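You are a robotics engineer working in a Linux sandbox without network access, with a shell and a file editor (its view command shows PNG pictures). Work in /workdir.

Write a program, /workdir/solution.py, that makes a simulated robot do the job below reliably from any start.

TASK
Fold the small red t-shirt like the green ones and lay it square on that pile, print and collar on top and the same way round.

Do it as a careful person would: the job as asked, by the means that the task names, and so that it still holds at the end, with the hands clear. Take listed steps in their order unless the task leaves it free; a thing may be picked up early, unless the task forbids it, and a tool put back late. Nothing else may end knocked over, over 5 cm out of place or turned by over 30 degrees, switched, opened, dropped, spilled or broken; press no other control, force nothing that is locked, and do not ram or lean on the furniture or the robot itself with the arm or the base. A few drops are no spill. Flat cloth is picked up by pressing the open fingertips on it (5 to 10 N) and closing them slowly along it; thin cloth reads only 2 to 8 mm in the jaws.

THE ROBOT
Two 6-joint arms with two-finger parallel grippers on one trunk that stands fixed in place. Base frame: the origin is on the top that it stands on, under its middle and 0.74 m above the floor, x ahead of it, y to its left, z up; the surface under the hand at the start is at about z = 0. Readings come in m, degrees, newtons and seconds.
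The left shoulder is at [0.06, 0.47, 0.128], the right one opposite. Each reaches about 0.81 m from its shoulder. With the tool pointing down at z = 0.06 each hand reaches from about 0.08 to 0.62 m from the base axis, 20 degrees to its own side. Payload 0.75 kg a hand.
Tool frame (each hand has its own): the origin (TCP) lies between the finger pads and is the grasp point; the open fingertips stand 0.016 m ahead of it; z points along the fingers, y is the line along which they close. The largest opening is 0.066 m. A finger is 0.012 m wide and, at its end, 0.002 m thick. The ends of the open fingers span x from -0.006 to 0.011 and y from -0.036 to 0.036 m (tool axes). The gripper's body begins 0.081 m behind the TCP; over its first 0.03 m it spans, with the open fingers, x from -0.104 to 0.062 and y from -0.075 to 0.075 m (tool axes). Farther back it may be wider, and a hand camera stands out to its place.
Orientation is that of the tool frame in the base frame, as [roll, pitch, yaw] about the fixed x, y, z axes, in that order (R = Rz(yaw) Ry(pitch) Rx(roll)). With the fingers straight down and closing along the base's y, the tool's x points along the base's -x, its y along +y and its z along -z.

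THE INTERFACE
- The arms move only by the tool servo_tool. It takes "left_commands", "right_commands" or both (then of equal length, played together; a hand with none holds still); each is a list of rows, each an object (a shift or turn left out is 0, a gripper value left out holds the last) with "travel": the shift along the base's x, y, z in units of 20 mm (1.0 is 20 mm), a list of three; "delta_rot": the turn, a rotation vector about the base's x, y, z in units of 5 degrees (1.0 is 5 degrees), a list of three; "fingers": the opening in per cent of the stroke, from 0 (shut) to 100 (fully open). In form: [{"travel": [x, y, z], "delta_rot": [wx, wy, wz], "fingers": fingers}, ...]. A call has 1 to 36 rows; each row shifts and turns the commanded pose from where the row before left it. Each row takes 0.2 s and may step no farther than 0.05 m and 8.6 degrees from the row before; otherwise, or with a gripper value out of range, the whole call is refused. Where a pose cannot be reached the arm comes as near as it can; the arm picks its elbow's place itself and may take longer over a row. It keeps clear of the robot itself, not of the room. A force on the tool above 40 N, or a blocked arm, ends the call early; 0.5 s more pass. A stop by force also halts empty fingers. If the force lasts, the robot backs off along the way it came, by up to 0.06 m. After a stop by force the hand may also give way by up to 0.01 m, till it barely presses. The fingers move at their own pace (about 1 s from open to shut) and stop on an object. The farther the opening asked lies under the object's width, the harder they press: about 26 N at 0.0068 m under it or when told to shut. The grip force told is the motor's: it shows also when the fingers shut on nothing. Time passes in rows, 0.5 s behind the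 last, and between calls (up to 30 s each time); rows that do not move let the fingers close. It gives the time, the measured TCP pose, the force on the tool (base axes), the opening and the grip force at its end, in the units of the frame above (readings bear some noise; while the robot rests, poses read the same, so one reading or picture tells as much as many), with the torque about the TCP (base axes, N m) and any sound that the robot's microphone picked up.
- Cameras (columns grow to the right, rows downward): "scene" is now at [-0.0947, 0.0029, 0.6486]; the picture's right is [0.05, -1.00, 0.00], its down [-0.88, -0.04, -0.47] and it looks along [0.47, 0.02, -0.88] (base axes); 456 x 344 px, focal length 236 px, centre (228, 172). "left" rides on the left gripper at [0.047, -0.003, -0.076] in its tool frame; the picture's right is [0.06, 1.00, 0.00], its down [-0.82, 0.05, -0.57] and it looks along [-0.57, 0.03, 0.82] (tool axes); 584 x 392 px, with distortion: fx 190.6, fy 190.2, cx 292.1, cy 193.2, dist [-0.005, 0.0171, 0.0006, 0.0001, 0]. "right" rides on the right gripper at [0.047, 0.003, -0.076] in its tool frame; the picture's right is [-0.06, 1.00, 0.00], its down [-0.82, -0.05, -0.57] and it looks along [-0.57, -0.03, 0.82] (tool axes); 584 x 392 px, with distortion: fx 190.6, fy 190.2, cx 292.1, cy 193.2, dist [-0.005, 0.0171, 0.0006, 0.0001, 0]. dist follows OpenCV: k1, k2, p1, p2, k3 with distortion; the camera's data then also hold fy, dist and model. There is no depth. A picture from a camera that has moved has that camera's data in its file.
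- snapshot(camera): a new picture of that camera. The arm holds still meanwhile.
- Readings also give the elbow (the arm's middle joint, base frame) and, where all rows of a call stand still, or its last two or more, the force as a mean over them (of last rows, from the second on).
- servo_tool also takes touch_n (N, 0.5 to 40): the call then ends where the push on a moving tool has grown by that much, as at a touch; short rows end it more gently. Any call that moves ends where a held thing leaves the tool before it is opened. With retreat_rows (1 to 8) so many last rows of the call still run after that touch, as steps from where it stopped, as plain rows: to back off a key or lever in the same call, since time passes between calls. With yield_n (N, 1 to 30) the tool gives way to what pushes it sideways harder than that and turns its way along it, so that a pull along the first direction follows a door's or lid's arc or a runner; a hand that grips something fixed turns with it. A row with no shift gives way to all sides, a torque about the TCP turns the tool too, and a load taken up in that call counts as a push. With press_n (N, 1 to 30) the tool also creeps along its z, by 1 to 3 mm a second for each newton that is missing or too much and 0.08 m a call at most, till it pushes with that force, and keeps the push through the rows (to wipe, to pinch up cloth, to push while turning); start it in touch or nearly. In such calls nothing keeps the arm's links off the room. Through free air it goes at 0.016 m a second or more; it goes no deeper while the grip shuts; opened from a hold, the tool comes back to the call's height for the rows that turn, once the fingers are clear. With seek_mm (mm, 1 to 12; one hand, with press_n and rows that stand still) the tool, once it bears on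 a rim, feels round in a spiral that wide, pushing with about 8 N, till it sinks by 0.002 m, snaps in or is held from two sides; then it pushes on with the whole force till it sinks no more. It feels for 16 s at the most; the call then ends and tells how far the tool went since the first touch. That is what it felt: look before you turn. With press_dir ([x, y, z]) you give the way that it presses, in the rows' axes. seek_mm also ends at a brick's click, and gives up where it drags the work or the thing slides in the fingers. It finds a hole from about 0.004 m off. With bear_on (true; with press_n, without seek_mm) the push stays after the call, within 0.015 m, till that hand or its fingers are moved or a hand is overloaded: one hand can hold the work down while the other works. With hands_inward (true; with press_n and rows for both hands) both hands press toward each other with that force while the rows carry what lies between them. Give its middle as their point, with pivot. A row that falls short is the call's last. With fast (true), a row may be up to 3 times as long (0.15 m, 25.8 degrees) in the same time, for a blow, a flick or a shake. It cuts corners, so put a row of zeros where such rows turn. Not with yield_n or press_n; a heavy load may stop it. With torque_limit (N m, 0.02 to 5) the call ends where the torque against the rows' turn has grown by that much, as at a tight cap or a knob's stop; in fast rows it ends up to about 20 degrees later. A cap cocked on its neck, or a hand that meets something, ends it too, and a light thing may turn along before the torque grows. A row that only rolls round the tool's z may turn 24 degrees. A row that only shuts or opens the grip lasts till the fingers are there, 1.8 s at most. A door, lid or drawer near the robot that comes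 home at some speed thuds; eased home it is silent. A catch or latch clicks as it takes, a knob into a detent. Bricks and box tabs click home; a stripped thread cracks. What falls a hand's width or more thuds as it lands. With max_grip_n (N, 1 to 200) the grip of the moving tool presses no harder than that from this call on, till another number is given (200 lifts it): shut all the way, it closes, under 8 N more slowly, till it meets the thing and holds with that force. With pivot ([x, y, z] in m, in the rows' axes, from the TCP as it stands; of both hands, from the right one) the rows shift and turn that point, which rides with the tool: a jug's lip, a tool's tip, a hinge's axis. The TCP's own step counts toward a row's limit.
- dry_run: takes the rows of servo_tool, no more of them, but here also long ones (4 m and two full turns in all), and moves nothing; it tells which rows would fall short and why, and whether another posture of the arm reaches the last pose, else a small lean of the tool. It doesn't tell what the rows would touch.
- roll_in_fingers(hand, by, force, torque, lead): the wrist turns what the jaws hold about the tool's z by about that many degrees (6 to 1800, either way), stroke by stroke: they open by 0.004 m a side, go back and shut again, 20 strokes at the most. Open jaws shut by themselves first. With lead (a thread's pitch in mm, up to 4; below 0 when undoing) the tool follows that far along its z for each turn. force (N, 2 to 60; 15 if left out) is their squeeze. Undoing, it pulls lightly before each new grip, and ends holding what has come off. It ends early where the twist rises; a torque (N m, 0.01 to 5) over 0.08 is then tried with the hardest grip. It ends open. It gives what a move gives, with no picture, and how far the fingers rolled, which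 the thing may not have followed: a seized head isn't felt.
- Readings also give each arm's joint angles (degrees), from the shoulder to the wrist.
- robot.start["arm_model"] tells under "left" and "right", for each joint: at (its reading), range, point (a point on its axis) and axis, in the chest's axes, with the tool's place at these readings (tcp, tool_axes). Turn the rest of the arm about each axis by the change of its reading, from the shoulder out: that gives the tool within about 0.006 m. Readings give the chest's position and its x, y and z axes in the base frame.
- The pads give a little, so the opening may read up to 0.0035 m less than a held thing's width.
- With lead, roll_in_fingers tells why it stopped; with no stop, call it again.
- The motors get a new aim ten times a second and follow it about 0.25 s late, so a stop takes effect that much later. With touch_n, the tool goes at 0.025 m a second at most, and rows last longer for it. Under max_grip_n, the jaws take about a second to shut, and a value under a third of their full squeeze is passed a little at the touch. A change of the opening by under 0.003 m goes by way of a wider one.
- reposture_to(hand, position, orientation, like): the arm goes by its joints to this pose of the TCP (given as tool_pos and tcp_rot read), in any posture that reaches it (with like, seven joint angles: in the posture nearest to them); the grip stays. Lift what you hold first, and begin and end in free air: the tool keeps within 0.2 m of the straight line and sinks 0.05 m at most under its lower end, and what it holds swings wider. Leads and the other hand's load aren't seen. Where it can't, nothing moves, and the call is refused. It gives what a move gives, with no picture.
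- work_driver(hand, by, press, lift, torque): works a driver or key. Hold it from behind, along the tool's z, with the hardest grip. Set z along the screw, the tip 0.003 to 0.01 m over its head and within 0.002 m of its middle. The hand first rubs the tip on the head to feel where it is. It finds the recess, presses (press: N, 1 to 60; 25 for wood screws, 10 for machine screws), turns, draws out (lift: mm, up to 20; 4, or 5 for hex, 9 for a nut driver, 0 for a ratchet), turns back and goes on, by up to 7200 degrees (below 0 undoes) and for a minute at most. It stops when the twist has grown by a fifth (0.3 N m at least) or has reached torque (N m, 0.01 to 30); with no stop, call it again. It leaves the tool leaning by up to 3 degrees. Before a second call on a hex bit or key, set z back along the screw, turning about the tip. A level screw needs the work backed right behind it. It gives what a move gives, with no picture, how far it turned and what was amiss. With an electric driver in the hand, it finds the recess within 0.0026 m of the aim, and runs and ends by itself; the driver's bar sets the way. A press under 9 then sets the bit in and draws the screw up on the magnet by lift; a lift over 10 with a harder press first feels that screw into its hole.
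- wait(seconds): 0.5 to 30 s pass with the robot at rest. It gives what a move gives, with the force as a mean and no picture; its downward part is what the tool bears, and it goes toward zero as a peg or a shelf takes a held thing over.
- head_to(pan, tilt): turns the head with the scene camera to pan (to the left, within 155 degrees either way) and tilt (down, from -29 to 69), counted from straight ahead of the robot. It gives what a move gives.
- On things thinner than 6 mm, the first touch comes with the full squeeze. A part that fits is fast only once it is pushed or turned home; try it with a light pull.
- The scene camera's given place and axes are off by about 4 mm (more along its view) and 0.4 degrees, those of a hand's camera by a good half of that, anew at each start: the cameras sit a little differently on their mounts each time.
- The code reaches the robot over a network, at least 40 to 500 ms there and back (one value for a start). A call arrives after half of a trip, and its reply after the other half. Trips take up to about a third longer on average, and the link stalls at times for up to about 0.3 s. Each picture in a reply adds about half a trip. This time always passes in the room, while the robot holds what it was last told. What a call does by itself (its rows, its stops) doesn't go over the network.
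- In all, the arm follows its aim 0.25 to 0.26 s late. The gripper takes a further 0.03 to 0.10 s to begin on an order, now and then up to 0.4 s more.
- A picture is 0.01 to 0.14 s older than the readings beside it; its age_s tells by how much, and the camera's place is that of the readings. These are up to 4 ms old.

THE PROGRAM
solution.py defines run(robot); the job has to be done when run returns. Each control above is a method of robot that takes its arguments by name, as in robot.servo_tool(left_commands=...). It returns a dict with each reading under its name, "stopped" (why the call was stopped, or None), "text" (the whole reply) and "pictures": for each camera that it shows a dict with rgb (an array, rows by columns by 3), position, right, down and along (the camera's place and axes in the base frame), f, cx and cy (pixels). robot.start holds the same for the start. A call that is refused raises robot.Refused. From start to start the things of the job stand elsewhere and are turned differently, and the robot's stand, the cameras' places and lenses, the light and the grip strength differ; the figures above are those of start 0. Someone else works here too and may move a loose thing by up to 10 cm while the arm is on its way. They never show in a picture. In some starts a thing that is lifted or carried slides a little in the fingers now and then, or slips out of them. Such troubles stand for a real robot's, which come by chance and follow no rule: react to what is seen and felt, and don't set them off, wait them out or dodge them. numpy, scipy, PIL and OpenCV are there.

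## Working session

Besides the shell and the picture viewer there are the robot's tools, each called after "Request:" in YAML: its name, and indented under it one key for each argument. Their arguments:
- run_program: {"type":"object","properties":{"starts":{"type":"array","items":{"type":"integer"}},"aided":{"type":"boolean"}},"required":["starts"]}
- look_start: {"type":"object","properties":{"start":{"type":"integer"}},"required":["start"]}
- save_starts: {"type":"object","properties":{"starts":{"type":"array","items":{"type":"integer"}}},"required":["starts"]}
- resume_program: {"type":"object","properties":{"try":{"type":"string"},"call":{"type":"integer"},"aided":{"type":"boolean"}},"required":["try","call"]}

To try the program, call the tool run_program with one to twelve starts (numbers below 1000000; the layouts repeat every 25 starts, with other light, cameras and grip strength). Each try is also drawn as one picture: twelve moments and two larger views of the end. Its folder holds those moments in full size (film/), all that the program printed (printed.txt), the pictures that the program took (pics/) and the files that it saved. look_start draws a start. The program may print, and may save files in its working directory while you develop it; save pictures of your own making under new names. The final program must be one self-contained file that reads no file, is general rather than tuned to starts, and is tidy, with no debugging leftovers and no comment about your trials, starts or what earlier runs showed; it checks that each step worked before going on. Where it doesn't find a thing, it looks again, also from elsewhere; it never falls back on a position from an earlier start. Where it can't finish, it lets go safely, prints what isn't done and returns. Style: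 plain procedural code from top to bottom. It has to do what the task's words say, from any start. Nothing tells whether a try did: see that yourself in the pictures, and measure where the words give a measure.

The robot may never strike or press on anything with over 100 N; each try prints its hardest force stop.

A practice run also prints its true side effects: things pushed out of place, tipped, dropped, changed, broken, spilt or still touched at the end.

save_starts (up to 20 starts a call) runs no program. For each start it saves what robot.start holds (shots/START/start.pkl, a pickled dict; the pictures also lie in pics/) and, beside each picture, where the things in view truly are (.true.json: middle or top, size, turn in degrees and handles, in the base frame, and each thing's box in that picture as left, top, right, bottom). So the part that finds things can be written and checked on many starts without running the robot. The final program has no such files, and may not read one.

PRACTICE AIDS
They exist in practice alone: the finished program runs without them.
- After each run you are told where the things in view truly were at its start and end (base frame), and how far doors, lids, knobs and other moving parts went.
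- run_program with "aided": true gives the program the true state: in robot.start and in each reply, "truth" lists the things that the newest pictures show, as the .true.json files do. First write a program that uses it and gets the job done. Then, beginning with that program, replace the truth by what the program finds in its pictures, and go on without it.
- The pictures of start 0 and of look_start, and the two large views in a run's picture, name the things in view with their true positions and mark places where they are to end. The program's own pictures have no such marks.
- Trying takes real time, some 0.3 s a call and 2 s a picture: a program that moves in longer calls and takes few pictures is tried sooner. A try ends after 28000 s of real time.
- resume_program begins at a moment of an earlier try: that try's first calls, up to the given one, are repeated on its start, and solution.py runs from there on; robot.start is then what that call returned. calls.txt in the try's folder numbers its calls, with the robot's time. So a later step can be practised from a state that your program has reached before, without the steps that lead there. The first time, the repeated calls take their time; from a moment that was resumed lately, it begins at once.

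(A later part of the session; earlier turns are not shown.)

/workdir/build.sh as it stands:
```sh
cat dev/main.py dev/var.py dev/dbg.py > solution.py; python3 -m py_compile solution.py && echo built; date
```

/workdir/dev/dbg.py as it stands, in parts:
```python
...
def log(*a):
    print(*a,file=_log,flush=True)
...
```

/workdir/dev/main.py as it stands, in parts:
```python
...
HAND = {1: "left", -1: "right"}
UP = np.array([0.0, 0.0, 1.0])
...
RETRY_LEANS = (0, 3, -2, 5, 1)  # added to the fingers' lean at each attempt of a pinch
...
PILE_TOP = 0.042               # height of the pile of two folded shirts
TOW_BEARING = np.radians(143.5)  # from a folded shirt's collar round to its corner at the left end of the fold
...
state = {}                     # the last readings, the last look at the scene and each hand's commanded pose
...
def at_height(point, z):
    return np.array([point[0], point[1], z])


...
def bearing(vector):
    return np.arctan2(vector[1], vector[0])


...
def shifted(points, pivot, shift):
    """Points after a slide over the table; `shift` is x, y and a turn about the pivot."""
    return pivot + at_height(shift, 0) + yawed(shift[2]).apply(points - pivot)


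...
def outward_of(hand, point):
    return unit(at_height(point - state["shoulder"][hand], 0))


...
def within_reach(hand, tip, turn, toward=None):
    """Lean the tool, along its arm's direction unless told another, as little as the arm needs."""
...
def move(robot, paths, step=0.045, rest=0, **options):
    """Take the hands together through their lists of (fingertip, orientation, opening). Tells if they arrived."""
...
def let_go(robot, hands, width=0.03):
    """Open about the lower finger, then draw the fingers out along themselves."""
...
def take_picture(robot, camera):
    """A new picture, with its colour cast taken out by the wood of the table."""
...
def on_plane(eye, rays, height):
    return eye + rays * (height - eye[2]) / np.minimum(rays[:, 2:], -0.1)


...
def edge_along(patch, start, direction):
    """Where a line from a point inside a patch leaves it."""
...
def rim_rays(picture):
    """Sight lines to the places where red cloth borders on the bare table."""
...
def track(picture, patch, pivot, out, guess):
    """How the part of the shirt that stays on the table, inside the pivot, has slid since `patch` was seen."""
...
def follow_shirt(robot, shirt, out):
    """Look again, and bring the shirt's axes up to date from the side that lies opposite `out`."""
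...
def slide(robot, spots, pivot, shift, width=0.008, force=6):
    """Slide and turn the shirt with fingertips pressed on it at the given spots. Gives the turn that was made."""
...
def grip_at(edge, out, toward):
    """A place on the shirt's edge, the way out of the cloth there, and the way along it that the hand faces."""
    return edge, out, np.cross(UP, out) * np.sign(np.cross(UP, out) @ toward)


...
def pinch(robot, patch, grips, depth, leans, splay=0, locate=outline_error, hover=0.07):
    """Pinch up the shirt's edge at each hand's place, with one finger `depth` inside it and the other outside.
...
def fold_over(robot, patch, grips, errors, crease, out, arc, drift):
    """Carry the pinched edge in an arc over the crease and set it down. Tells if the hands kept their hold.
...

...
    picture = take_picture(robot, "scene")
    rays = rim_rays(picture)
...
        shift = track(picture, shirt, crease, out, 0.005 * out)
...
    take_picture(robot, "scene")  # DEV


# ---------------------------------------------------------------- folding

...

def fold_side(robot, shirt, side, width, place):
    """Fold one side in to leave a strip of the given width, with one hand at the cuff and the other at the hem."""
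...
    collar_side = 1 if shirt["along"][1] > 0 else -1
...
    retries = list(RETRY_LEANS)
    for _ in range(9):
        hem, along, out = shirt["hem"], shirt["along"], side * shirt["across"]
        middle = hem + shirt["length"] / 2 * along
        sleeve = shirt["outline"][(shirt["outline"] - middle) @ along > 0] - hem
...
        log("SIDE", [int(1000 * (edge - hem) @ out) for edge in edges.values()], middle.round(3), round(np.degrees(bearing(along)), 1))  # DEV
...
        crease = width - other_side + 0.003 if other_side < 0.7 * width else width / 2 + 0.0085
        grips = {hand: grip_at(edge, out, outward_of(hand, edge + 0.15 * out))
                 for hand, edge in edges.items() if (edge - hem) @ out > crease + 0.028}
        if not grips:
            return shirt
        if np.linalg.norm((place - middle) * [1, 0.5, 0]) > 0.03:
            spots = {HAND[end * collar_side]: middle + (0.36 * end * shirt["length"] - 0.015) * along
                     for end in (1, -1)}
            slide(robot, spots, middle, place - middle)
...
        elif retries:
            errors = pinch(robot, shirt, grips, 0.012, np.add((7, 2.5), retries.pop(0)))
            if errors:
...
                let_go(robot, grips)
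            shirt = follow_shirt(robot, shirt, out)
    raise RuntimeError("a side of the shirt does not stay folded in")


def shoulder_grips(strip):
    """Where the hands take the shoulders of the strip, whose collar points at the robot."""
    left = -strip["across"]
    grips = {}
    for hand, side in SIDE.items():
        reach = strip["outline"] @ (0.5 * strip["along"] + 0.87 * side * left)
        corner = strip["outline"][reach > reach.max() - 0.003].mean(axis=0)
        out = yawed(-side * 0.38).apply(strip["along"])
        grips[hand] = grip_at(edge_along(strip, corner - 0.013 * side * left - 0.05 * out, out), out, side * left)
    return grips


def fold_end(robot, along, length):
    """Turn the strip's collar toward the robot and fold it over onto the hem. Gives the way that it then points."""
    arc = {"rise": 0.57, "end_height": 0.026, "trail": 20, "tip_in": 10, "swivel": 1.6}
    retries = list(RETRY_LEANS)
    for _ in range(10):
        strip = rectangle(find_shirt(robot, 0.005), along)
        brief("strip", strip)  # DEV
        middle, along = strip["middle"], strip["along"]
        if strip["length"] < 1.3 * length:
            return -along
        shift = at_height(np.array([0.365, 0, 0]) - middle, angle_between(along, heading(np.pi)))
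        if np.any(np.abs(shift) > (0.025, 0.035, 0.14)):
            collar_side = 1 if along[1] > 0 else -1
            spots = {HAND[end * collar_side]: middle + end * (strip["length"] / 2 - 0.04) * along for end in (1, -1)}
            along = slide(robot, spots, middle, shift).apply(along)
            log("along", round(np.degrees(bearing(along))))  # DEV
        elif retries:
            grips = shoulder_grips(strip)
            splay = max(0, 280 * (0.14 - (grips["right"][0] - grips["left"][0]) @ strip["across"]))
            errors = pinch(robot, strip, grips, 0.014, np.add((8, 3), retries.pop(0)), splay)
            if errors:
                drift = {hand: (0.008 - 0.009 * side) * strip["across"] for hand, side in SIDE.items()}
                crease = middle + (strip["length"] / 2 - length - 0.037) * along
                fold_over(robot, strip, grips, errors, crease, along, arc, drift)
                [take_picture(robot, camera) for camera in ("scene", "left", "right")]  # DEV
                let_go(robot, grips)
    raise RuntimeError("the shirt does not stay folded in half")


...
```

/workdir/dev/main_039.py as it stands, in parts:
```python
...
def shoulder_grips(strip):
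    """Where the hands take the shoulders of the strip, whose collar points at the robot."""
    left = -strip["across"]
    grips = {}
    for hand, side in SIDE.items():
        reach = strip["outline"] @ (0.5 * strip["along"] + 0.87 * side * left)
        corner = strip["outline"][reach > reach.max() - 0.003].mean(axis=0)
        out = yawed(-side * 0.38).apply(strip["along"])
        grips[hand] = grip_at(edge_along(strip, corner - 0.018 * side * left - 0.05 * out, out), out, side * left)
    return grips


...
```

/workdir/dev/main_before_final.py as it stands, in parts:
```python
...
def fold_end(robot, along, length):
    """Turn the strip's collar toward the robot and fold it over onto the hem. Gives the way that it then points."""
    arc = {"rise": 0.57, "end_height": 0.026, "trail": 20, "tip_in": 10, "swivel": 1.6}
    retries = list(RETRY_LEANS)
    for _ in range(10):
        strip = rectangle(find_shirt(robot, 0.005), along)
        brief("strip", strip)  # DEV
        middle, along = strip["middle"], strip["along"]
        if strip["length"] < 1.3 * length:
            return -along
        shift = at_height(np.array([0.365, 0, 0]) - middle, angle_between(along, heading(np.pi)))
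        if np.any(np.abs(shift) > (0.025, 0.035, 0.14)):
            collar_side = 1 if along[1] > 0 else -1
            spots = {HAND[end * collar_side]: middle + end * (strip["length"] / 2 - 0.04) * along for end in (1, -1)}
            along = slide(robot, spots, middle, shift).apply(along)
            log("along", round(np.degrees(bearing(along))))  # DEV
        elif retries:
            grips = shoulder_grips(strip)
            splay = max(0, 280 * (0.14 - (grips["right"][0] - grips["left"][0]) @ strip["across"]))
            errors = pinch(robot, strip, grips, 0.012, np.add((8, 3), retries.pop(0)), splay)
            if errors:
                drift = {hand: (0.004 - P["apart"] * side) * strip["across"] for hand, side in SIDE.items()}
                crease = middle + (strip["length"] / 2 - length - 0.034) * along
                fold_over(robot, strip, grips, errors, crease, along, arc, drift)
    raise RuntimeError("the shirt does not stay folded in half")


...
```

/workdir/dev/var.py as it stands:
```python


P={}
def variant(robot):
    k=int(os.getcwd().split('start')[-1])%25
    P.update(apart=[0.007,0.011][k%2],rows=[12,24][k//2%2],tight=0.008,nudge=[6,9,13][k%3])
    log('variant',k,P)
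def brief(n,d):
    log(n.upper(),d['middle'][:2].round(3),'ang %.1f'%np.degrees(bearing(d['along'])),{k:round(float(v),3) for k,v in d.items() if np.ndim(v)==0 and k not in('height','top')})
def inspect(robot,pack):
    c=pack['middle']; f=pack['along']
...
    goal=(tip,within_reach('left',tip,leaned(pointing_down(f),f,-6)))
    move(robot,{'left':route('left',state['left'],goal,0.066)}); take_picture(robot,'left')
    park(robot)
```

```bash
cd /workdir && python3 - <<'EOF'
import re
s=open('dev/main.py').read()
def rep(a,b):
    global s
    assert s.count(a)==1,(s.count(a),a)
    s=s.replace(a,b)
i=s.index('def draw_in('); j=s.index('# ---------------------------------------------------------------- folding')
s=s[:i]+'''def draw_in(robot, shirt, hand, crease, out):
    """Look how far the fold is short of a point of the crease, and draw the held edge on till it gets there."""
    picture = take_picture(robot, "scene")
    rays = rim_rays(picture)
    short = 0.5 * RESERVE
    if rays is not None:
        shift = track(picture, shirt, crease, out, 0.005 * out)
        seen = on_plane(picture["position"], rays, 0.008) - shifted(crease, crease, shift)
        fold = seen[(seen @ out > -0.03) & (np.abs(seen @ shirt["along"]) < 0.07)]
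        if len(fold) >= 5:
            short = np.median(fold @ out)
        log("SHORT", hand, round(1000 * short, 1), len(fold))  # DEV
    tip = state[hand][0] - np.clip(2 * short, 0, 0.06) * out
    move(robot, {hand: [(tip, within_reach(hand, tip, state[hand][1]), None)]}, step=0.012)
    take_picture(robot, "scene")  # DEV


'''+s[j:]
i=s.index('def fold_side('); j=s.index('def shoulder_grips(')
s=s[:i]+'''def fold_side(robot, shirt, side, width, place):
    """Fold one side in to leave a strip of the given width, with one hand at the cuff and the other at the hem."""
    arc = {"rise": 0.7, "end_height": 0.019, "trail": 38, "tip_in": 0, "swivel": 1}
    collar_side = 1 if shirt["along"][1] > 0 else -1
    cuff_hand, hem_hand = HAND[collar_side], HAND[-collar_side]
    retries = list(RETRY_LEANS)
    for _ in range(9):
        hem, along, out = shirt["hem"], shirt["along"], side * shirt["across"]
        middle = hem + shirt["length"] / 2 * along
        sleeve = shirt["outline"][(shirt["outline"] - middle) @ along > 0] - hem
        chest = hem + (np.mean(sleeve[sleeve @ out > (sleeve @ out).max() - 0.006] @ along) - 0.005) * along
        edges = {cuff_hand: edge_along(shirt, chest, out), hem_hand: edge_along(shirt, hem + 0.025 * along, out)}
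        log("SIDE", [int(1000 * (edge - hem) @ out) for edge in edges.values()], middle.round(3), round(np.degrees(bearing(along)), 1))  # DEV
        other_side = np.mean([(hem - edge_along(shirt, middle + end * along, -out)) @ out for end in (-0.18, -0.09)])
        crease = width - other_side + 0.003 if other_side < 0.7 * width else width / 2 + 0.0085
        grips = {hand: grip_at(edge, out, outward_of(hand, edge + 0.15 * out))
                 for hand, edge in edges.items() if (edge - hem) @ out > crease + 0.028}
        if not grips:
            return shirt
        if np.linalg.norm((place - middle) * [1, 0.5, 0]) > 0.03:
            spots = {HAND[end * collar_side]: middle + (0.36 * end * shirt["length"] - 0.015) * along
                     for end in (1, -1)}
            slide(robot, spots, middle, place - middle)
            shirt = follow_shirt(robot, shirt, -out)
        elif retries:
            errors = pinch(robot, shirt, grips, 0.012, np.add((7, 2.5), retries.pop(0)))
            if errors:
                drift = {cuff_hand: 2 * (width / 2 + RESERVE - crease) * out + 0.01 * UP}
                held = fold_over(robot, shirt, grips, errors, middle + crease * out, out, arc, drift)
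                if held and cuff_hand in grips:
                    draw_in(robot, shirt, cuff_hand, chest + (width / 2 + 0.002) * out, out)
                let_go(robot, grips)
            shirt = follow_shirt(robot, shirt, out)
    raise RuntimeError("a side of the shirt does not stay folded in")


'''+s[j:]
rep('''PILE_TOP = 0.042 ''','''RESERVE = 0.023                # a sleeve's fold is first aimed this far short, and then finished by sight
PILE_TOP = 0.042 ''')
rep("corner - 0.018 * side * left","corner - 0.013 * side * left")
rep("pinch(robot, strip, grips, 0.012,","pinch(robot, strip, grips, 0.014,")
open('dev/main.py','w').write(s)
d=open('dev/dbg.py').read()
v=open('dev/var.py').read().replace("tip=at_height(c,0.30)+0.02*f","tip=at_height(c,0.30)-0.01*f")
open('dev/var.py','w').write(v)
EOF
sh build.sh; python3 -m pyflakes solution.py 2>/dev/null | head
```

```text
built
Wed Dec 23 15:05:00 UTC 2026
```

Request:
run_program:
  starts: [313,319,321,324,339,340,341,342,343,345,347,348]
  aided: true

```text
start 313: the program ran to its end; ended at 214 s after 144 calls; force stops 0; side effects: none; picture: runs/040_start313/film.png
truly, at the start (base frame, m): small red t-shirt middle [0.419, -0.028, 0.002], its own corners (two of the hem, then the upper outer ends) [[0.178, -0.18, 0.002], [0.198, 0.152, 0.002], [0.549, 0.216, 0.003], [0.518, -0.287, 0.003]], the middle of its top edge [0.622, -0.041, 0.002], 100% lying open; folded green t-shirt middle [0.347, 0.397, 0.031], turned -76.0 degrees; folded green t-shirt middle [0.357, 0.41, 0.01], turned -79.0 degrees
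truly, at the end (base frame, m): small red t-shirt middle [0.335, 0.395, 0.054], its own corners (two of the hem, then the upper outer ends) [[0.398, 0.469, 0.051], [0.434, 0.39, 0.051], [0.398, 0.322, 0.05], [0.346, 0.362, 0.047]], the middle of its top edge [0.44, 0.443, 0.043], 30% lying open; folded green t-shirt middle [0.343, 0.399, 0.031], turned -75.0 degrees; folded green t-shirt middle [0.356, 0.41, 0.01], turned -79.0 degrees; blue work shorts middle [0.325, -0.528, 0.027], its own corners (two of the hem, then the upper outer ends) [[0.363, -0.485, 0.002], [0.236, -0.49, 0.001], [0.296, -0.487, 0.013], [0.325, -0.439, 0.001]], the middle of its top edge [0.184, -0.504, 0.034], 24% lying open; brown sample box right back ear middle [0.351, 0.679, 0.002], turned to 0.0 degrees (shut 90.0, open 0.0); brown sample box right lid wing middle [0.448, 0.69, 0.002], turned to 0.0 degrees (shut 90.0, open 0.0); brown sample box right side middle [0.253, 0.679, 0.002], turned to 0.0 degrees (shut 90.0, open 0.0)
truly, parts that move: brown sample box right back ear turns from 90 (shut) to 0 (open) degrees: 0 at the start, 0 to 0 on the way, 0 at the end; brown sample box right lid wing turns from 90 (shut) to 0 (open) degrees: 0 at the start, 0 to 0 on the way, 0 at the end; brown sample box right side turns from 90 (shut) to 0 (open) degrees: 0 at the start, 0 to 0 on the way, 0 at the end; brown sample box right front ear turns from 90 (shut) to 0 (open) degrees: -0 at the start, -0 to -0 on the way, -0 at the end; brown sample box lid turns from 90 (shut) to 0 (open) degrees: 0 at the start, 0 to 0 on the way, 0 at the end; brown sample box back wall turns from 90 (shut) to 0 (open) degrees: -0 at the start, -0 to -0 on the way, -0 at the end; brown sample box lid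 flap turns from 90 (shut) to 0 (open) degrees: 0 at the start, 0 to 0 on the way, 0 at the end; brown sample box front wall turns from 90 (shut) to 0 (open) degrees: -0 at the start, -0 to -0 on the way, -0 at the end
The shirt lies folded on the pile.

start 319: the program ran to its end; ended at 209 s after 142 calls; force stops 0; side effects: none; picture: runs/040_start319/film.png
truly, at the start (base frame, m): small red t-shirt middle [0.384, -0.05, 0.002], its own corners (two of the hem, then the upper outer ends) [[0.206, -0.274, 0.002], [0.116, 0.047, 0.002], [0.426, 0.224, 0.003], [0.563, -0.262, 0.003]], the middle of its top edge [0.579, 0.005, 0.002], 100% lying open; folded green t-shirt middle [0.384, 0.424, 0.031], turned -102.0 degrees; folded green t-shirt middle [0.393, 0.423, 0.01], turned -105.0 degrees; blue work shorts middle [0.325, -0.528, 0.027], its own corners (two of the hem, then the upper outer ends) [[0.363, -0.485, 0.002], [0.236, -0.49, 0.001], [0.295, -0.488, 0.013], [0.325, -0.439, 0.001]], the middle of its top edge [0.184, -0.504, 0.034], 24% lying open
truly, at the end (base frame, m): small red t-shirt middle [0.373, 0.431, 0.053], its own corners (two of the hem, then the upper outer ends) [[0.461, 0.45, 0.052], [0.432, 0.373, 0.05], [0.43, 0.431, 0.047], [0.35, 0.412, 0.046]], the middle of its top edge [0.492, 0.417, 0.043], 30% lying open; folded green t-shirt middle [0.382, 0.426, 0.031], turned -102.0 degrees; folded green t-shirt middle [0.393, 0.423, 0.01], turned -105.0 degrees; blue work shorts middle [0.325, -0.528, 0.027], its own corners (two of the hem, then the upper outer ends) [[0.363, -0.485, 0.002], [0.236, -0.49, 0.001], [0.295, -0.488, 0.013], [0.325, -0.439, 0.001]], the middle of its top edge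 [0.184, -0.504, 0.034], 24% lying open; brown sample box right back ear middle [0.352, 0.679, 0.002], turned to 0.0 degrees (shut 90.0, open 0.0); brown sample box right lid wing middle [0.449, 0.689, 0.002], turned to 0.0 degrees (shut 90.0, open 0.0); brown sample box right side middle [0.253, 0.679, 0.002], turned to 0.0 degrees (shut 90.0, open 0.0)
truly, parts that move: brown sample box right back ear turns from 90 (shut) to 0 (open) degrees: 0 at the start, 0 to 0 on the way, 0 at the end; brown sample box right lid wing turns from 90 (shut) to 0 (open) degrees: 0 at the start, 0 to 0 on the way, 0 at the end; brown sample box right side turns from 90 (shut) to 0 (open) degrees: 0 at the start, 0 to 0 on the way, 0 at the end; brown sample box right front ear turns from 90 (shut) to 0 (open) degrees: -0 at the start, -0 to -0 on the way, -0 at the end; brown sample box lid turns from 90 (shut) to 0 (open) degrees: 0 at the start, 0 to 0 on the way, 0 at the end; brown sample box back wall turns from 90 (shut) to 0 (open) degrees: -0 at the start, -0 to -0 on the way, -0 at the end; brown sample box lid flap turns from 90 (shut) to 0 (open) degrees: 0 at the start, 0 to 0 on the way, 0 at the end; brown sample box front wall turns from 90 (shut) to 0 (open) degrees: -0 at the start, -0 to -0 on the way, -0 at the end
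The shirt lies folded on the pile.

start 321: the program ran to its end; ended at 241 s after 137 calls; force stops 0; side effects: none; picture: runs/040_start321/film.png
truly, at the start (base frame, m): small red t-shirt middle [0.388, 0.063, 0.002], its own corners (two of the hem, then the upper outer ends) [[0.147, -0.09, 0.002], [0.167, 0.243, 0.002], [0.518, 0.308, 0.003], [0.488, -0.196, 0.003]], the middle of its top edge [0.591, 0.051, 0.002], 100% lying open; folded green t-shirt middle [0.32, 0.481, 0.031], turned -73.0 degrees; folded green t-shirt middle [0.33, 0.492, 0.01], turned -75.0 degrees
truly, at the end (base frame, m): small red t-shirt middle [0.305, 0.484, 0.053], its own corners (two of the hem, then the upper outer ends) [[0.39, 0.546, 0.054], [0.404, 0.483, 0.049], [0.334, 0.542, 0.056], [0.278, 0.456, 0.047]], the middle of its top edge [0.409, 0.527, 0.045], 28% lying open; blue work shorts middle [0.325, -0.428, 0.027], its own corners (two of the hem, then the upper outer ends) [[0.363, -0.385, 0.002], [0.236, -0.39, 0.001], [0.295, -0.388, 0.013], [0.325, -0.339, 0.001]], the middle of its top edge [0.184, -0.404, 0.034], 24% lying open; folded green t-shirt middle [0.32, 0.481, 0.031], turned -73.0 degrees; folded green t-shirt middle [0.33, 0.492, 0.01], turned -75.0 degrees
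truly, parts that move: brown sample box right lid wing turns from 90 (shut) to 0 (open) degrees: 0 at the start, 0 to 0 on the way, 0 at the end; brown sample box right back ear turns from 90 (shut) to 0 (open) degrees: 0 at the start, 0 to 0 on the way, 0 at the end; brown sample box right side turns from 90 (shut) to 0 (open) degrees: 0 at the start, 0 to 0 on the way, 0 at the end; brown sample box right front ear turns from 90 (shut) to 0 (open) degrees: -0 at the start, -0 to -0 on the way, -0 at the end; brown sample box back wall turns from 90 (shut) to 0 (open) degrees: -0 at the start, -0 to -0 on the way, -0 at the end; brown sample box lid turns from 90 (shut) to 0 (open) degrees: 0 at the start, 0 to 0 on the way, 0 at the end; brown sample box front wall turns from 90 (shut) to 0 (open) degrees: -0 at the start, -0 to -0 on the way, -0 at the end; brown sample box wall top turns from 90 (shut) to 0 (open) degrees: -0 at the start, -0 to -0 on the way, -0 at the end
The shirt lies folded on the pile.

start 324: the program ran to its end; ended at 212 s after 138 calls; force stops 0; side effects: none; picture: runs/040_start324/film.png
truly, at the start (base frame, m): small red t-shirt middle [0.388, 0.092, 0.002], its own corners (two of the hem, then the upper outer ends) [[0.139, -0.048, 0.002], [0.177, 0.283, 0.002], [0.531, 0.329, 0.003], [0.471, -0.171, 0.002]], the middle of its top edge [0.59, 0.069, 0.002], 100% lying open; folded green t-shirt middle [0.344, 0.505, 0.031], turned -107.0 degrees; folded green t-shirt middle [0.353, 0.506, 0.01], turned -110.0 degrees; blue work shorts middle [0.325, -0.428, 0.027], its own corners (two of the hem, then the upper outer ends) [[0.363, -0.385, 0.002], [0.236, -0.39, 0.001], [0.296, -0.387, 0.013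], [0.325, -0.339, 0.001]], the middle of its top edge [0.184, -0.404, 0.034], 24% lying open
truly, at the end (base frame, m): small red t-shirt middle [0.33, 0.509, 0.053], its own corners (two of the hem, then the upper outer ends) [[0.419, 0.503, 0.05], [0.402, 0.432, 0.055], [0.376, 0.518, 0.054], [0.306, 0.492, 0.047]], the middle of its top edge [0.444, 0.482, 0.043], 30% lying open; blue work shorts middle [0.325, -0.428, 0.027], its own corners (two of the hem, then the upper outer ends) [[0.363, -0.385, 0.002], [0.236, -0.39, 0.001], [0.296, -0.387, 0.013], [0.325, -0.339, 0.001]], the middle of its top edge [0.184, -0.404, 0.034], 24% lying open; folded green t-shirt middle [0.344, 0.505, 0.031], turned -107.0 degrees; folded green t-shirt middle [0.353, 0.506, 0.01], turned -110.0 degrees
truly, parts that move: brown sample box right back ear turns from 90 (shut) to 0 (open) degrees: 0 at the start, 0 to 0 on the way, 0 at the end; brown sample box right lid wing turns from 90 (shut) to 0 (open) degrees: 0 at the start, 0 to 0 on the way, 0 at the end; brown sample box right side turns from 90 (shut) to 0 (open) degrees: 0 at the start, 0 to 0 on the way, 0 at the end; brown sample box right front ear turns from 90 (shut) to 0 (open) degrees: -0 at the start, -0 to -0 on the way, -0 at the end; brown sample box back wall turns from 90 (shut) to 0 (open) degrees: -0 at the start, -0 to -0 on the way, -0 at the end; brown sample box lid turns from 90 (shut) to 0 (open) degrees: 0 at the start, 0 to 0 on the way, 0 at the end; brown sample box front wall turns from 90 (shut) to 0 (open) degrees: -0 at the start, -0 to -0 on the way, -0 at the end; brown sample box lid flap turns from 90 (shut) to 0 (open) degrees: 0 at the start, 0 to 0 on the way, 0 at the end
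The shirt lies folded on the pile.

start 339: the program ran to its end; ended at 220 s after 141 calls; force stops 0; side effects: none; picture: runs/040_start339/film.png
truly, at the start (base frame, m): small red t-shirt middle [0.451, 0.052, 0.002], its own corners (two of the hem, then the upper outer ends) [[0.229, -0.128, 0.002], [0.211, 0.205, 0.002], [0.551, 0.31, 0.003], [0.58, -0.194, 0.003]], the middle of its top edge [0.654, 0.063, 0.002], 100% lying open; folded green t-shirt middle [0.328, 0.51, 0.031], turned -94.0 degrees; folded green t-shirt middle [0.338, 0.51, 0.01], turned -96.0 degrees; blue work shorts middle [0.325, -0.428, 0.027], its own corners (two of the hem, then the upper outer ends) [[0.363, -0.385, 0.002], [0.236, -0.39, 0.001], [0.296, -0.387, 0.013], [0.325, -0.339, 0.001]], the middle of its top edge [0.184, -0.404, 0.034], 24% lying open
truly, at the end (base frame, m): small red t-shirt middle [0.319, 0.516, 0.053], its own corners (two of the hem, then the upper outer ends) [[0.402, 0.528, 0.058], [0.403, 0.464, 0.055], [0.358, 0.553, 0.055], [0.343, 0.505, 0.046]], the middle of its top edge [0.429, 0.508, 0.043], 30% lying open; blue work shorts middle [0.325, -0.428, 0.027], its own corners (two of the hem, then the upper outer ends) [[0.363, -0.385, 0.002], [0.236, -0.39, 0.001], [0.296, -0.387, 0.013], [0.325, -0.339, 0.001]], the middle of its top edge [0.184, -0.404, 0.034], 24% lying open; folded green t-shirt middle [0.318, 0.519, 0.031], turned -92.0 degrees; folded green t-shirt middle [0.337, 0.511, 0.01], turned -96.0 degrees
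truly, parts that move: brown sample box right lid wing turns from 90 (shut) to 0 (open) degrees: 0 at the start, 0 to 0 on the way, 0 at the end; brown sample box right back ear turns from 90 (shut) to 0 (open) degrees: 0 at the start, 0 to 0 on the way, 0 at the end; brown sample box right side turns from 90 (shut) to 0 (open) degrees: 0 at the start, 0 to 0 on the way, 0 at the end; brown sample box right front ear turns from 90 (shut) to 0 (open) degrees: -0 at the start, -0 to -0 on the way, -0 at the end; brown sample box back wall turns from 90 (shut) to 0 (open) degrees: -0 at the start, -0 to -0 on the way, -0 at the end; brown sample box lid turns from 90 (shut) to 0 (open) degrees: 0 at the start, 0 to 0 on the way, 0 at the end; brown sample box front wall turns from 90 (shut) to 0 (open) degrees: -0 at the start, -0 to -0 on the way, -0 at the end; brown sample box lid flap turns from 90 (shut) to 0 (open) degrees: 0 at the start, 0 to 0 on the way, 0 at the end
The shirt lies folded on the pile.

start 340: the program ran to its end; ended at 203 s after 140 calls; force stops 0; side effects: none; picture: runs/040_start340/film.png
truly, at the start (base frame, m): small red t-shirt middle [0.446, -0.004, 0.002], its own corners (two of the hem, then the upper outer ends) [[0.237, -0.198, 0.002], [0.196, 0.132, 0.002], [0.529, 0.26, 0.003], [0.591, -0.24, 0.003]], the middle of its top edge [0.647, 0.021, 0.002], 100% lying open; folded green t-shirt middle [0.383, 0.399, 0.031], turned -73.0 degrees; folded green t-shirt middle [0.393, 0.411, 0.01], turned -76.0 degrees
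truly, at the end (base frame, m): small red t-shirt middle [0.375, 0.404, 0.053], its own corners (two of the hem, then the upper outer ends) [[0.453, 0.478, 0.05], [0.461, 0.425, 0.05], [0.398, 0.436, 0.047], [0.41, 0.397, 0.058]], the middle of its top edge [0.477, 0.448, 0.045], 29% lying open; folded green t-shirt middle [0.382, 0.4, 0.031], turned -73.0 degrees; folded green t-shirt middle [0.393, 0.411, 0.01], turned -76.0 degrees; blue work shorts middle [0.325, -0.528, 0.027], its own corners (two of the hem, then the upper outer ends) [[0.363, -0.485, 0.002], [0.236, -0.49, 0.001], [0.295, -0.488, 0.013], [0.325, -0.439, 0.001]], the middle of its top edge [0.184, -0.504, 0.034], 24% lying open; brown sample box right back ear middle [0.352, 0.679, 0.002], turned to 0.0 degrees (shut 90.0, open 0.0); brown sample box right lid wing middle [0.449, 0.689, 0.002], turned to 0.0 degrees (shut 90.0, open 0.0); brown sample box right side middle [0.253, 0.679, 0.002], turned to 0.0 degrees (shut 90.0, open 0.0)
truly, parts that move: brown sample box right back ear turns from 90 (shut) to 0 (open) degrees: 0 at the start, 0 to 0 on the way, 0 at the end; brown sample box right lid wing turns from 90 (shut) to 0 (open) degrees: 0 at the start, 0 to 0 on the way, 0 at the end; brown sample box right side turns from 90 (shut) to 0 (open) degrees: 0 at the start, 0 to 0 on the way, 0 at the end; brown sample box lid turns from 90 (shut) to 0 (open) degrees: 0 at the start, 0 to 0 on the way, 0 at the end; brown sample box right front ear turns from 90 (shut) to 0 (open) degrees: -0 at the start, -0 to -0 on the way, -0 at the end; brown sample box lid flap turns from 90 (shut) to 0 (open) degrees: 0 at the start, 0 to 0 on the way, 0 at the end; brown sample box back wall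 turns from 90 (shut) to 0 (open) degrees: -0 at the start, -0 to -0 on the way, -0 at the end; brown sample box front wall turns from 90 (shut) to 0 (open) degrees: -0 at the start, -0 to -0 on the way, -0 at the end
The shirt lies folded on the pile.

start 341: the program ran to its end; ended at 197 s after 135 calls; force stops 0; side effects: none; picture: runs/040_start341/film.png
truly, at the start (base frame, m): small red t-shirt middle [0.393, 0.026, 0.002], its own corners (two of the hem, then the upper outer ends) [[0.234, -0.211, 0.002], [0.118, 0.101, 0.002], [0.412, 0.303, 0.003], [0.588, -0.17, 0.003]], the middle of its top edge [0.583, 0.097, 0.002], 100% lying open; folded green t-shirt middle [0.402, 0.471, 0.031], turned -100.0 degrees; folded green t-shirt middle [0.411, 0.468, 0.01], turned -103.0 degrees; blue work shorts middle [0.325, -0.478, 0.027], its own corners (two of the hem, then the upper outer ends) [[0.363, -0.435, 0.002], [0.236, -0.44, 0.001], [0.296, -0.437, 0.013], [0.325, -0.389, 0.001]], the middle of its top edge [0.184, -0.454, 0.034], 24% lying open
truly, at the end (base frame, m): small red t-shirt middle [0.398, 0.477, 0.053], its own corners (two of the hem, then the upper outer ends) [[0.494, 0.484, 0.05], [0.479, 0.421, 0.055], [0.436, 0.506, 0.054], [0.417, 0.445, 0.046]], the middle of its top edge [0.503, 0.456, 0.049], 28% lying open; folded green t-shirt middle [0.401, 0.471, 0.031], turned -100.0 degrees; blue work shorts middle [0.325, -0.478, 0.027], its own corners (two of the hem, then the upper outer ends) [[0.363, -0.435, 0.002], [0.236, -0.44, 0.001], [0.296, -0.437, 0.013], [0.325, -0.389, 0.001]], the middle of its top edge [0.184, -0.454, 0.034], 24% lying open; folded green t-shirt middle [0.411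, 0.468, 0.01], turned -103.0 degrees; brown sample box right back ear middle [0.351, 0.729, 0.002], turned to 0.0 degrees (shut 90.0, open 0.0); brown sample box right lid wing middle [0.448, 0.74, 0.002], turned to 0.0 degrees (shut 90.0, open 0.0)
truly, parts that move: brown sample box right back ear turns from 90 (shut) to 0 (open) degrees: 0 at the start, 0 to 0 on the way, 0 at the end; brown sample box right lid wing turns from 90 (shut) to 0 (open) degrees: 0 at the start, 0 to 0 on the way, 0 at the end; brown sample box right side turns from 90 (shut) to 0 (open) degrees: 0 at the start, 0 to 0 on the way, 0 at the end; brown sample box right front ear turns from 90 (shut) to 0 (open) degrees: -0 at the start, -0 to -0 on the way, -0 at the end; brown sample box lid turns from 90 (shut) to 0 (open) degrees: 0 at the start, 0 to 0 on the way, 0 at the end; brown sample box back wall turns from 90 (shut) to 0 (open) degrees: -0 at the start, -0 to -0 on the way, -0 at the end; brown sample box lid flap turns from 90 (shut) to 0 (open) degrees: 0 at the start, 0 to 0 on the way, 0 at the end; brown sample box front wall turns from 90 (shut) to 0 (open) degrees: -0 at the start, -0 to -0 on the way, -0 at the end
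The shirt lies folded on the pile.

start 342: the program ran to its end; ended at 197 s after 142 calls; force stops 0; side effects: none; picture: runs/040_start342/film.png
truly, at the start (base frame, m): small red t-shirt middle [0.449, -0.099, 0.002], its own corners (two of the hem, then the upper outer ends) [[0.239, -0.292, 0.002], [0.199, 0.038, 0.002], [0.533, 0.165, 0.003], [0.593, -0.336, 0.003]], the middle of its top edge [0.65, -0.075, 0.002], 100% lying open; folded green t-shirt middle [0.422, 0.371, 0.031], turned -114.0 degrees; folded green t-shirt middle [0.431, 0.376, 0.01], turned -116.0 degrees
truly, at the end (base frame, m): small red t-shirt middle [0.421, 0.381, 0.052], its own corners (two of the hem, then the upper outer ends) [[0.525, 0.383, 0.051], [0.49, 0.31, 0.05], [0.458, 0.392, 0.046], [0.462, 0.355, 0.051]], the middle of its top edge [0.522, 0.344, 0.047], 31% lying open; folded green t-shirt middle [0.42, 0.375, 0.031], turned -112.0 degrees; folded green t-shirt middle [0.431, 0.377, 0.01], turned -116.0 degrees; blue work shorts middle [0.325, -0.578, 0.027], its own corners (two of the hem, then the upper outer ends) [[0.363, -0.535, 0.002], [0.236, -0.54, 0.001], [0.295, -0.538, 0.013], [0.325, -0.489, 0.001]], the middle of its top edge [0.184, -0.554, 0.034], 24% lying open; brown sample box right back ear middle [0.352, 0.629, 0.002], turned to 0.0 degrees (shut 90.0, open 0.0); brown sample box right lid wing middle [0.449, 0.639, 0.002], turned to 0.0 degrees (shut 90.0, open 0.0); brown sample box right side middle [0.253, 0.629, 0.002], turned to 0.0 degrees (shut 90.0, open 0.0); brown sample box right front ear middle [0.153, 0.629, 0.002], turned to -0.0 degrees (shut 90.0, open 0.0)
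truly, parts that move: brown sample box right back ear turns from 90 (shut) to 0 (open) degrees: 0 at the start, 0 to 0 on the way, 0 at the end; brown sample box right lid wing turns from 90 (shut) to 0 (open) degrees: 0 at the start, 0 to 0 on the way, 0 at the end; brown sample box right side turns from 90 (shut) to 0 (open) degrees: 0 at the start, 0 to 0 on the way, 0 at the end; brown sample box right front ear turns from 90 (shut) to 0 (open) degrees: -0 at the start, -0 to -0 on the way, -0 at the end; brown sample box lid turns from 90 (shut) to 0 (open) degrees: 0 at the start, 0 to 0 on the way, 0 at the end; brown sample box lid flap turns from 90 (shut) to 0 (open) degrees: 0 at the start, 0 to 0 on the way, 0 at the end; brown sample box back wall turns from 90 (shut) to 0 (open) degrees: -0 at the start, -0 to -0 on the way, -0 at the end; brown sample box front wall turns from 90 (shut) to 0 (open) degrees: -0 at the start, -0 to -0 on the way, -0 at the end
The shirt lies folded on the pile.

start 343: the program ran to its end; ended at 177 s after 134 calls; force stops 0; side effects: none; picture: runs/040_start343/film.png
truly, at the start (base frame, m): small red t-shirt middle [0.44, -0.052, 0.002], its own corners (two of the hem, then the upper outer ends) [[0.253, -0.267, 0.002], [0.177, 0.058, 0.002], [0.494, 0.22, 0.003], [0.609, -0.271, 0.003]], the middle of its top edge [0.637, -0.005, 0.002], 100% lying open; folded green t-shirt middle [0.348, 0.438, 0.031], turned -93.0 degrees; folded green t-shirt middle [0.358, 0.437, 0.01], turned -96.0 degrees
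truly, at the end (base frame, m): small red t-shirt middle [0.339, 0.44, 0.053], its own corners (two of the hem, then the upper outer ends) [[0.418, 0.461, 0.05], [0.43, 0.386, 0.051], [0.4, 0.448, 0.048], [0.302, 0.436, 0.047]], the middle of its top edge [0.454, 0.437, 0.043], 30% lying open; folded green t-shirt middle [0.346, 0.439, 0.031], turned -93.0 degrees; folded green t-shirt middle [0.358, 0.438, 0.01], turned -96.0 degrees; blue work shorts middle [0.325, -0.528, 0.027], its own corners (two of the hem, then the upper outer ends) [[0.363, -0.485, 0.002], [0.236, -0.49, 0.001], [0.295, -0.488, 0.013], [0.325, -0.439, 0.001]], the middle of its top edge [0.184, -0.504, 0.034], 24% lying open; brown sample box right back ear middle [0.352, 0.679, 0.002], turned to 0.0 degrees (shut 90.0, open 0.0); brown sample box right lid wing middle [0.449, 0.689, 0.002], turned to 0.0 degrees (shut 90.0, open 0.0); brown sample box right side middle [0.253, 0.679, 0.002], turned to 0.0 degrees (shut 90.0, open 0.0)
truly, parts that move: brown sample box right back ear turns from 90 (shut) to 0 (open) degrees: 0 at the start, 0 to 0 on the way, 0 at the end; brown sample box right lid wing turns from 90 (shut) to 0 (open) degrees: 0 at the start, 0 to 0 on the way, 0 at the end; brown sample box right side turns from 90 (shut) to 0 (open) degrees: 0 at the start, 0 to 0 on the way, 0 at the end; brown sample box right front ear turns from 90 (shut) to 0 (open) degrees: -0 at the start, -0 to -0 on the way, -0 at the end; brown sample box lid turns from 90 (shut) to 0 (open) degrees: 0 at the start, 0 to 0 on the way, 0 at the end; brown sample box back wall turns from 90 (shut) to 0 (open) degrees: -0 at the start, -0 to -0 on the way, -0 at the end; brown sample box lid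 flap turns from 90 (shut) to 0 (open) degrees: 0 at the start, 0 to 0 on the way, 0 at the end; brown sample box front wall turns from 90 (shut) to 0 (open) degrees: -0 at the start, -0 to -0 on the way, -0 at the end
The shirt lies folded on the pile.

start 345: the program ran to its end; ended at 206 s after 141 calls; force stops 0; side effects: none; picture: runs/040_start345/film.png
truly, at the start (base frame, m): small red t-shirt middle [0.448, 0.004, 0.002], its own corners (two of the hem, then the upper outer ends) [[0.247, -0.198, 0.002], [0.192, 0.13, 0.002], [0.52, 0.272, 0.003], [0.598, -0.225, 0.004]], the middle of its top edge [0.648, 0.037, 0.002], 100% lying open; folded green t-shirt middle [0.318, 0.443, 0.031], turned -81.0 degrees; folded green t-shirt middle [0.329, 0.454, 0.01], turned -83.0 degrees; blue work shorts middle [0.325, -0.528, 0.027], its own corners (two of the hem, then the upper outer ends) [[0.363, -0.485, 0.002], [0.236, -0.49, 0.001], [0.296, -0.487, 0.013], [0.325, -0.439, 0.001]], the middle of its top edge [0.184, -0.504, 0.034], 24% lying open
truly, at the end (base frame, m): small red t-shirt middle [0.308, 0.449, 0.053], its own corners (two of the hem, then the upper outer ends) [[0.39, 0.494, 0.051], [0.4, 0.424, 0.05], [0.33, 0.469, 0.051], [0.283, 0.419, 0.046]], the middle of its top edge [0.419, 0.481, 0.043], 29% lying open; folded green t-shirt middle [0.318, 0.443, 0.031], turned -80.0 degrees; folded green t-shirt middle [0.329, 0.454, 0.01], turned -83.0 degrees; blue work shorts middle [0.325, -0.528, 0.027], its own corners (two of the hem, then the upper outer ends) [[0.363, -0.485, 0.002], [0.236, -0.49, 0.001], [0.296, -0.487, 0.013], [0.325, -0.439, 0.001]], the middle of its top edge [0.184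, -0.504, 0.034], 24% lying open; brown sample box right back ear middle [0.351, 0.679, 0.002], turned to 0.0 degrees (shut 90.0, open 0.0); brown sample box right lid wing middle [0.448, 0.69, 0.002], turned to 0.0 degrees (shut 90.0, open 0.0); brown sample box right side middle [0.253, 0.679, 0.002], turned to 0.0 degrees (shut 90.0, open 0.0)
truly, parts that move: brown sample box right back ear turns from 90 (shut) to 0 (open) degrees: 0 at the start, 0 to 0 on the way, 0 at the end; brown sample box right lid wing turns from 90 (shut) to 0 (open) degrees: 0 at the start, 0 to 0 on the way, 0 at the end; brown sample box right side turns from 90 (shut) to 0 (open) degrees: 0 at the start, 0 to 0 on the way, 0 at the end; brown sample box right front ear turns from 90 (shut) to 0 (open) degrees: -0 at the start, -0 to -0 on the way, -0 at the end; brown sample box lid turns from 90 (shut) to 0 (open) degrees: 0 at the start, 0 to 0 on the way, 0 at the end; brown sample box lid flap turns from 90 (shut) to 0 (open) degrees: 0 at the start, 0 to 0 on the way, 0 at the end; brown sample box back wall turns from 90 (shut) to 0 (open) degrees: -0 at the start, -0 to -0 on the way, -0 at the end; brown sample box front wall turns from 90 (shut) to 0 (open) degrees: -0 at the start, -0 to -0 on the way, -0 at the end
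The shirt lies folded on the pile.

start 347: the program ran to its end; ended at 196 s after 142 calls; force stops 0; side effects: none; picture: runs/040_start347/film.png
truly, at the start (base frame, m): small red t-shirt middle [0.416, 0.184, 0.002], its own corners (two of the hem, then the upper outer ends) [[0.205, -0.008, 0.002], [0.167, 0.323, 0.002], [0.502, 0.447, 0.003], [0.558, -0.054, 0.003]], the middle of its top edge [0.618, 0.206, 0.002], 100% lying open; blue work shorts middle [0.325, -0.328, 0.027], its own corners (two of the hem, then the upper outer ends) [[0.363, -0.285, 0.002], [0.236, -0.29, 0.001], [0.295, -0.288, 0.013], [0.325, -0.239, 0.001]], the middle of its top edge [0.184, -0.304, 0.034], 24% lying open; folded green t-shirt middle [0.297, 0.624, 0.031], turned -70.0 degrees; folded green t-shirt middle [0.306, 0.633, 0.01], turned -73.0 degrees
truly, at the end (base frame, m): small red t-shirt middle [0.291, 0.624, 0.052], its own corners (two of the hem, then the upper outer ends) [[0.361, 0.689, 0.051], [0.384, 0.624, 0.05], [0.321, 0.667, 0.053], [0.325, 0.594, 0.049]], the middle of its top edge [0.394, 0.665, 0.043], 29% lying open; blue work shorts middle [0.325, -0.328, 0.027], its own corners (two of the hem, then the upper outer ends) [[0.363, -0.285, 0.002], [0.236, -0.29, 0.001], [0.295, -0.288, 0.013], [0.325, -0.239, 0.001]], the middle of its top edge [0.184, -0.304, 0.034], 24% lying open; folded green t-shirt middle [0.295, 0.624, 0.031], turned -70.0 degrees; folded green t-shirt middle [0.305, 0.633, 0.01], turned -73.0 degrees
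truly, parts that move: brown sample box right lid wing turns from 90 (shut) to 0 (open) degrees: 0 at the start, 0 to 0 on the way, 0 at the end; brown sample box right back ear turns from 90 (shut) to 0 (open) degrees: 0 at the start, 0 to 0 on the way, 0 at the end; brown sample box right side turns from 90 (shut) to 0 (open) degrees: 0 at the start, 0 to 0 on the way, 0 at the end; brown sample box right front ear turns from 90 (shut) to 0 (open) degrees: -0 at the start, -0 to -0 on the way, -0 at the end; brown sample box lid turns from 90 (shut) to 0 (open) degrees: 0 at the start, 0 to 0 on the way, 0 at the end; brown sample box back wall turns from 90 (shut) to 0 (open) degrees: -0 at the start, -0 to -0 on the way, -0 at the end; brown sample box lid flap turns from 90 (shut) to 0 (open) degrees: 0 at the start, 0 to 0 on the way, 0 at the end; brown sample box front wall turns from 90 (shut) to 0 (open) degrees: -0 at the start, -0 to -0 on the way, -0 at the end
The shirt lies folded on the pile.

start 348: the program ran to its end; ended at 206 s after 140 calls; force stops 0; side effects: none; picture: runs/040_start348/film.png
truly, at the start (base frame, m): small red t-shirt middle [0.407, -0.014, 0.002], its own corners (two of the hem, then the upper outer ends) [[0.174, -0.179, 0.002], [0.177, 0.154, 0.002], [0.524, 0.238, 0.003], [0.52, -0.267, 0.003]], the middle of its top edge [0.61, -0.015, 0.002], 100% lying open; folded green t-shirt middle [0.373, 0.42, 0.031], turned -74.0 degrees; folded green t-shirt middle [0.383, 0.432, 0.01], turned -77.0 degrees; blue work shorts middle [0.325, -0.528, 0.027], its own corners (two of the hem, then the upper outer ends) [[0.363, -0.485, 0.002], [0.236, -0.49, 0.001], [0.296, -0.487, 0.013], [0.325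, -0.439, 0.001]], the middle of its top edge [0.184, -0.504, 0.034], 24% lying open
truly, at the end (base frame, m): small red t-shirt middle [0.366, 0.429, 0.053], its own corners (two of the hem, then the upper outer ends) [[0.437, 0.501, 0.058], [0.466, 0.431, 0.05], [0.383, 0.409, 0.047], [0.402, 0.403, 0.062]], the middle of its top edge [0.464, 0.468, 0.05], 28% lying open; folded green t-shirt middle [0.371, 0.421, 0.031], turned -72.0 degrees; folded green t-shirt middle [0.383, 0.432, 0.01], turned -77.0 degrees; blue work shorts middle [0.325, -0.528, 0.027], its own corners (two of the hem, then the upper outer ends) [[0.363, -0.485, 0.002], [0.236, -0.49, 0.001], [0.296, -0.487, 0.013], [0.325, -0.439, 0.001]], the middle of its top edge [0.184, -0.504, 0.034], 24% lying open; brown sample box right back ear middle [0.351, 0.679, 0.002], turned to 0.0 degrees (shut 90.0, open 0.0); brown sample box right lid wing middle [0.448, 0.69, 0.002], turned to 0.0 degrees (shut 90.0, open 0.0); brown sample box right side middle [0.253, 0.679, 0.002], turned to 0.0 degrees (shut 90.0, open 0.0)
truly, parts that move: brown sample box right back ear turns from 90 (shut) to 0 (open) degrees: 0 at the start, 0 to 0 on the way, 0 at the end; brown sample box right lid wing turns from 90 (shut) to 0 (open) degrees: 0 at the start, 0 to 0 on the way, 0 at the end; brown sample box right side turns from 90 (shut) to 0 (open) degrees: 0 at the start, 0 to 0 on the way, 0 at the end; brown sample box lid flap turns from 90 (shut) to 0 (open) degrees: 0 at the start, 0 to 0 on the way, 0 at the end; brown sample box lid turns from 90 (shut) to 0 (open) degrees: 0 at the start, 0 to 0 on the way, 0 at the end; brown sample box right front ear turns from 90 (shut) to 0 (open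) degrees: -0 at the start, -0 to -0 on the way, -0 at the end; brown sample box back wall turns from 90 (shut) to 0 (open) degrees: -0 at the start, -0 to -0 on the way, -0 at the end; brown sample box front wall turns from 90 (shut) to 0 (open) degrees: -0 at the start, -0 to -0 on the way, -0 at the end
The shirt lies folded on the pile, but its print does not show at the fold.
```

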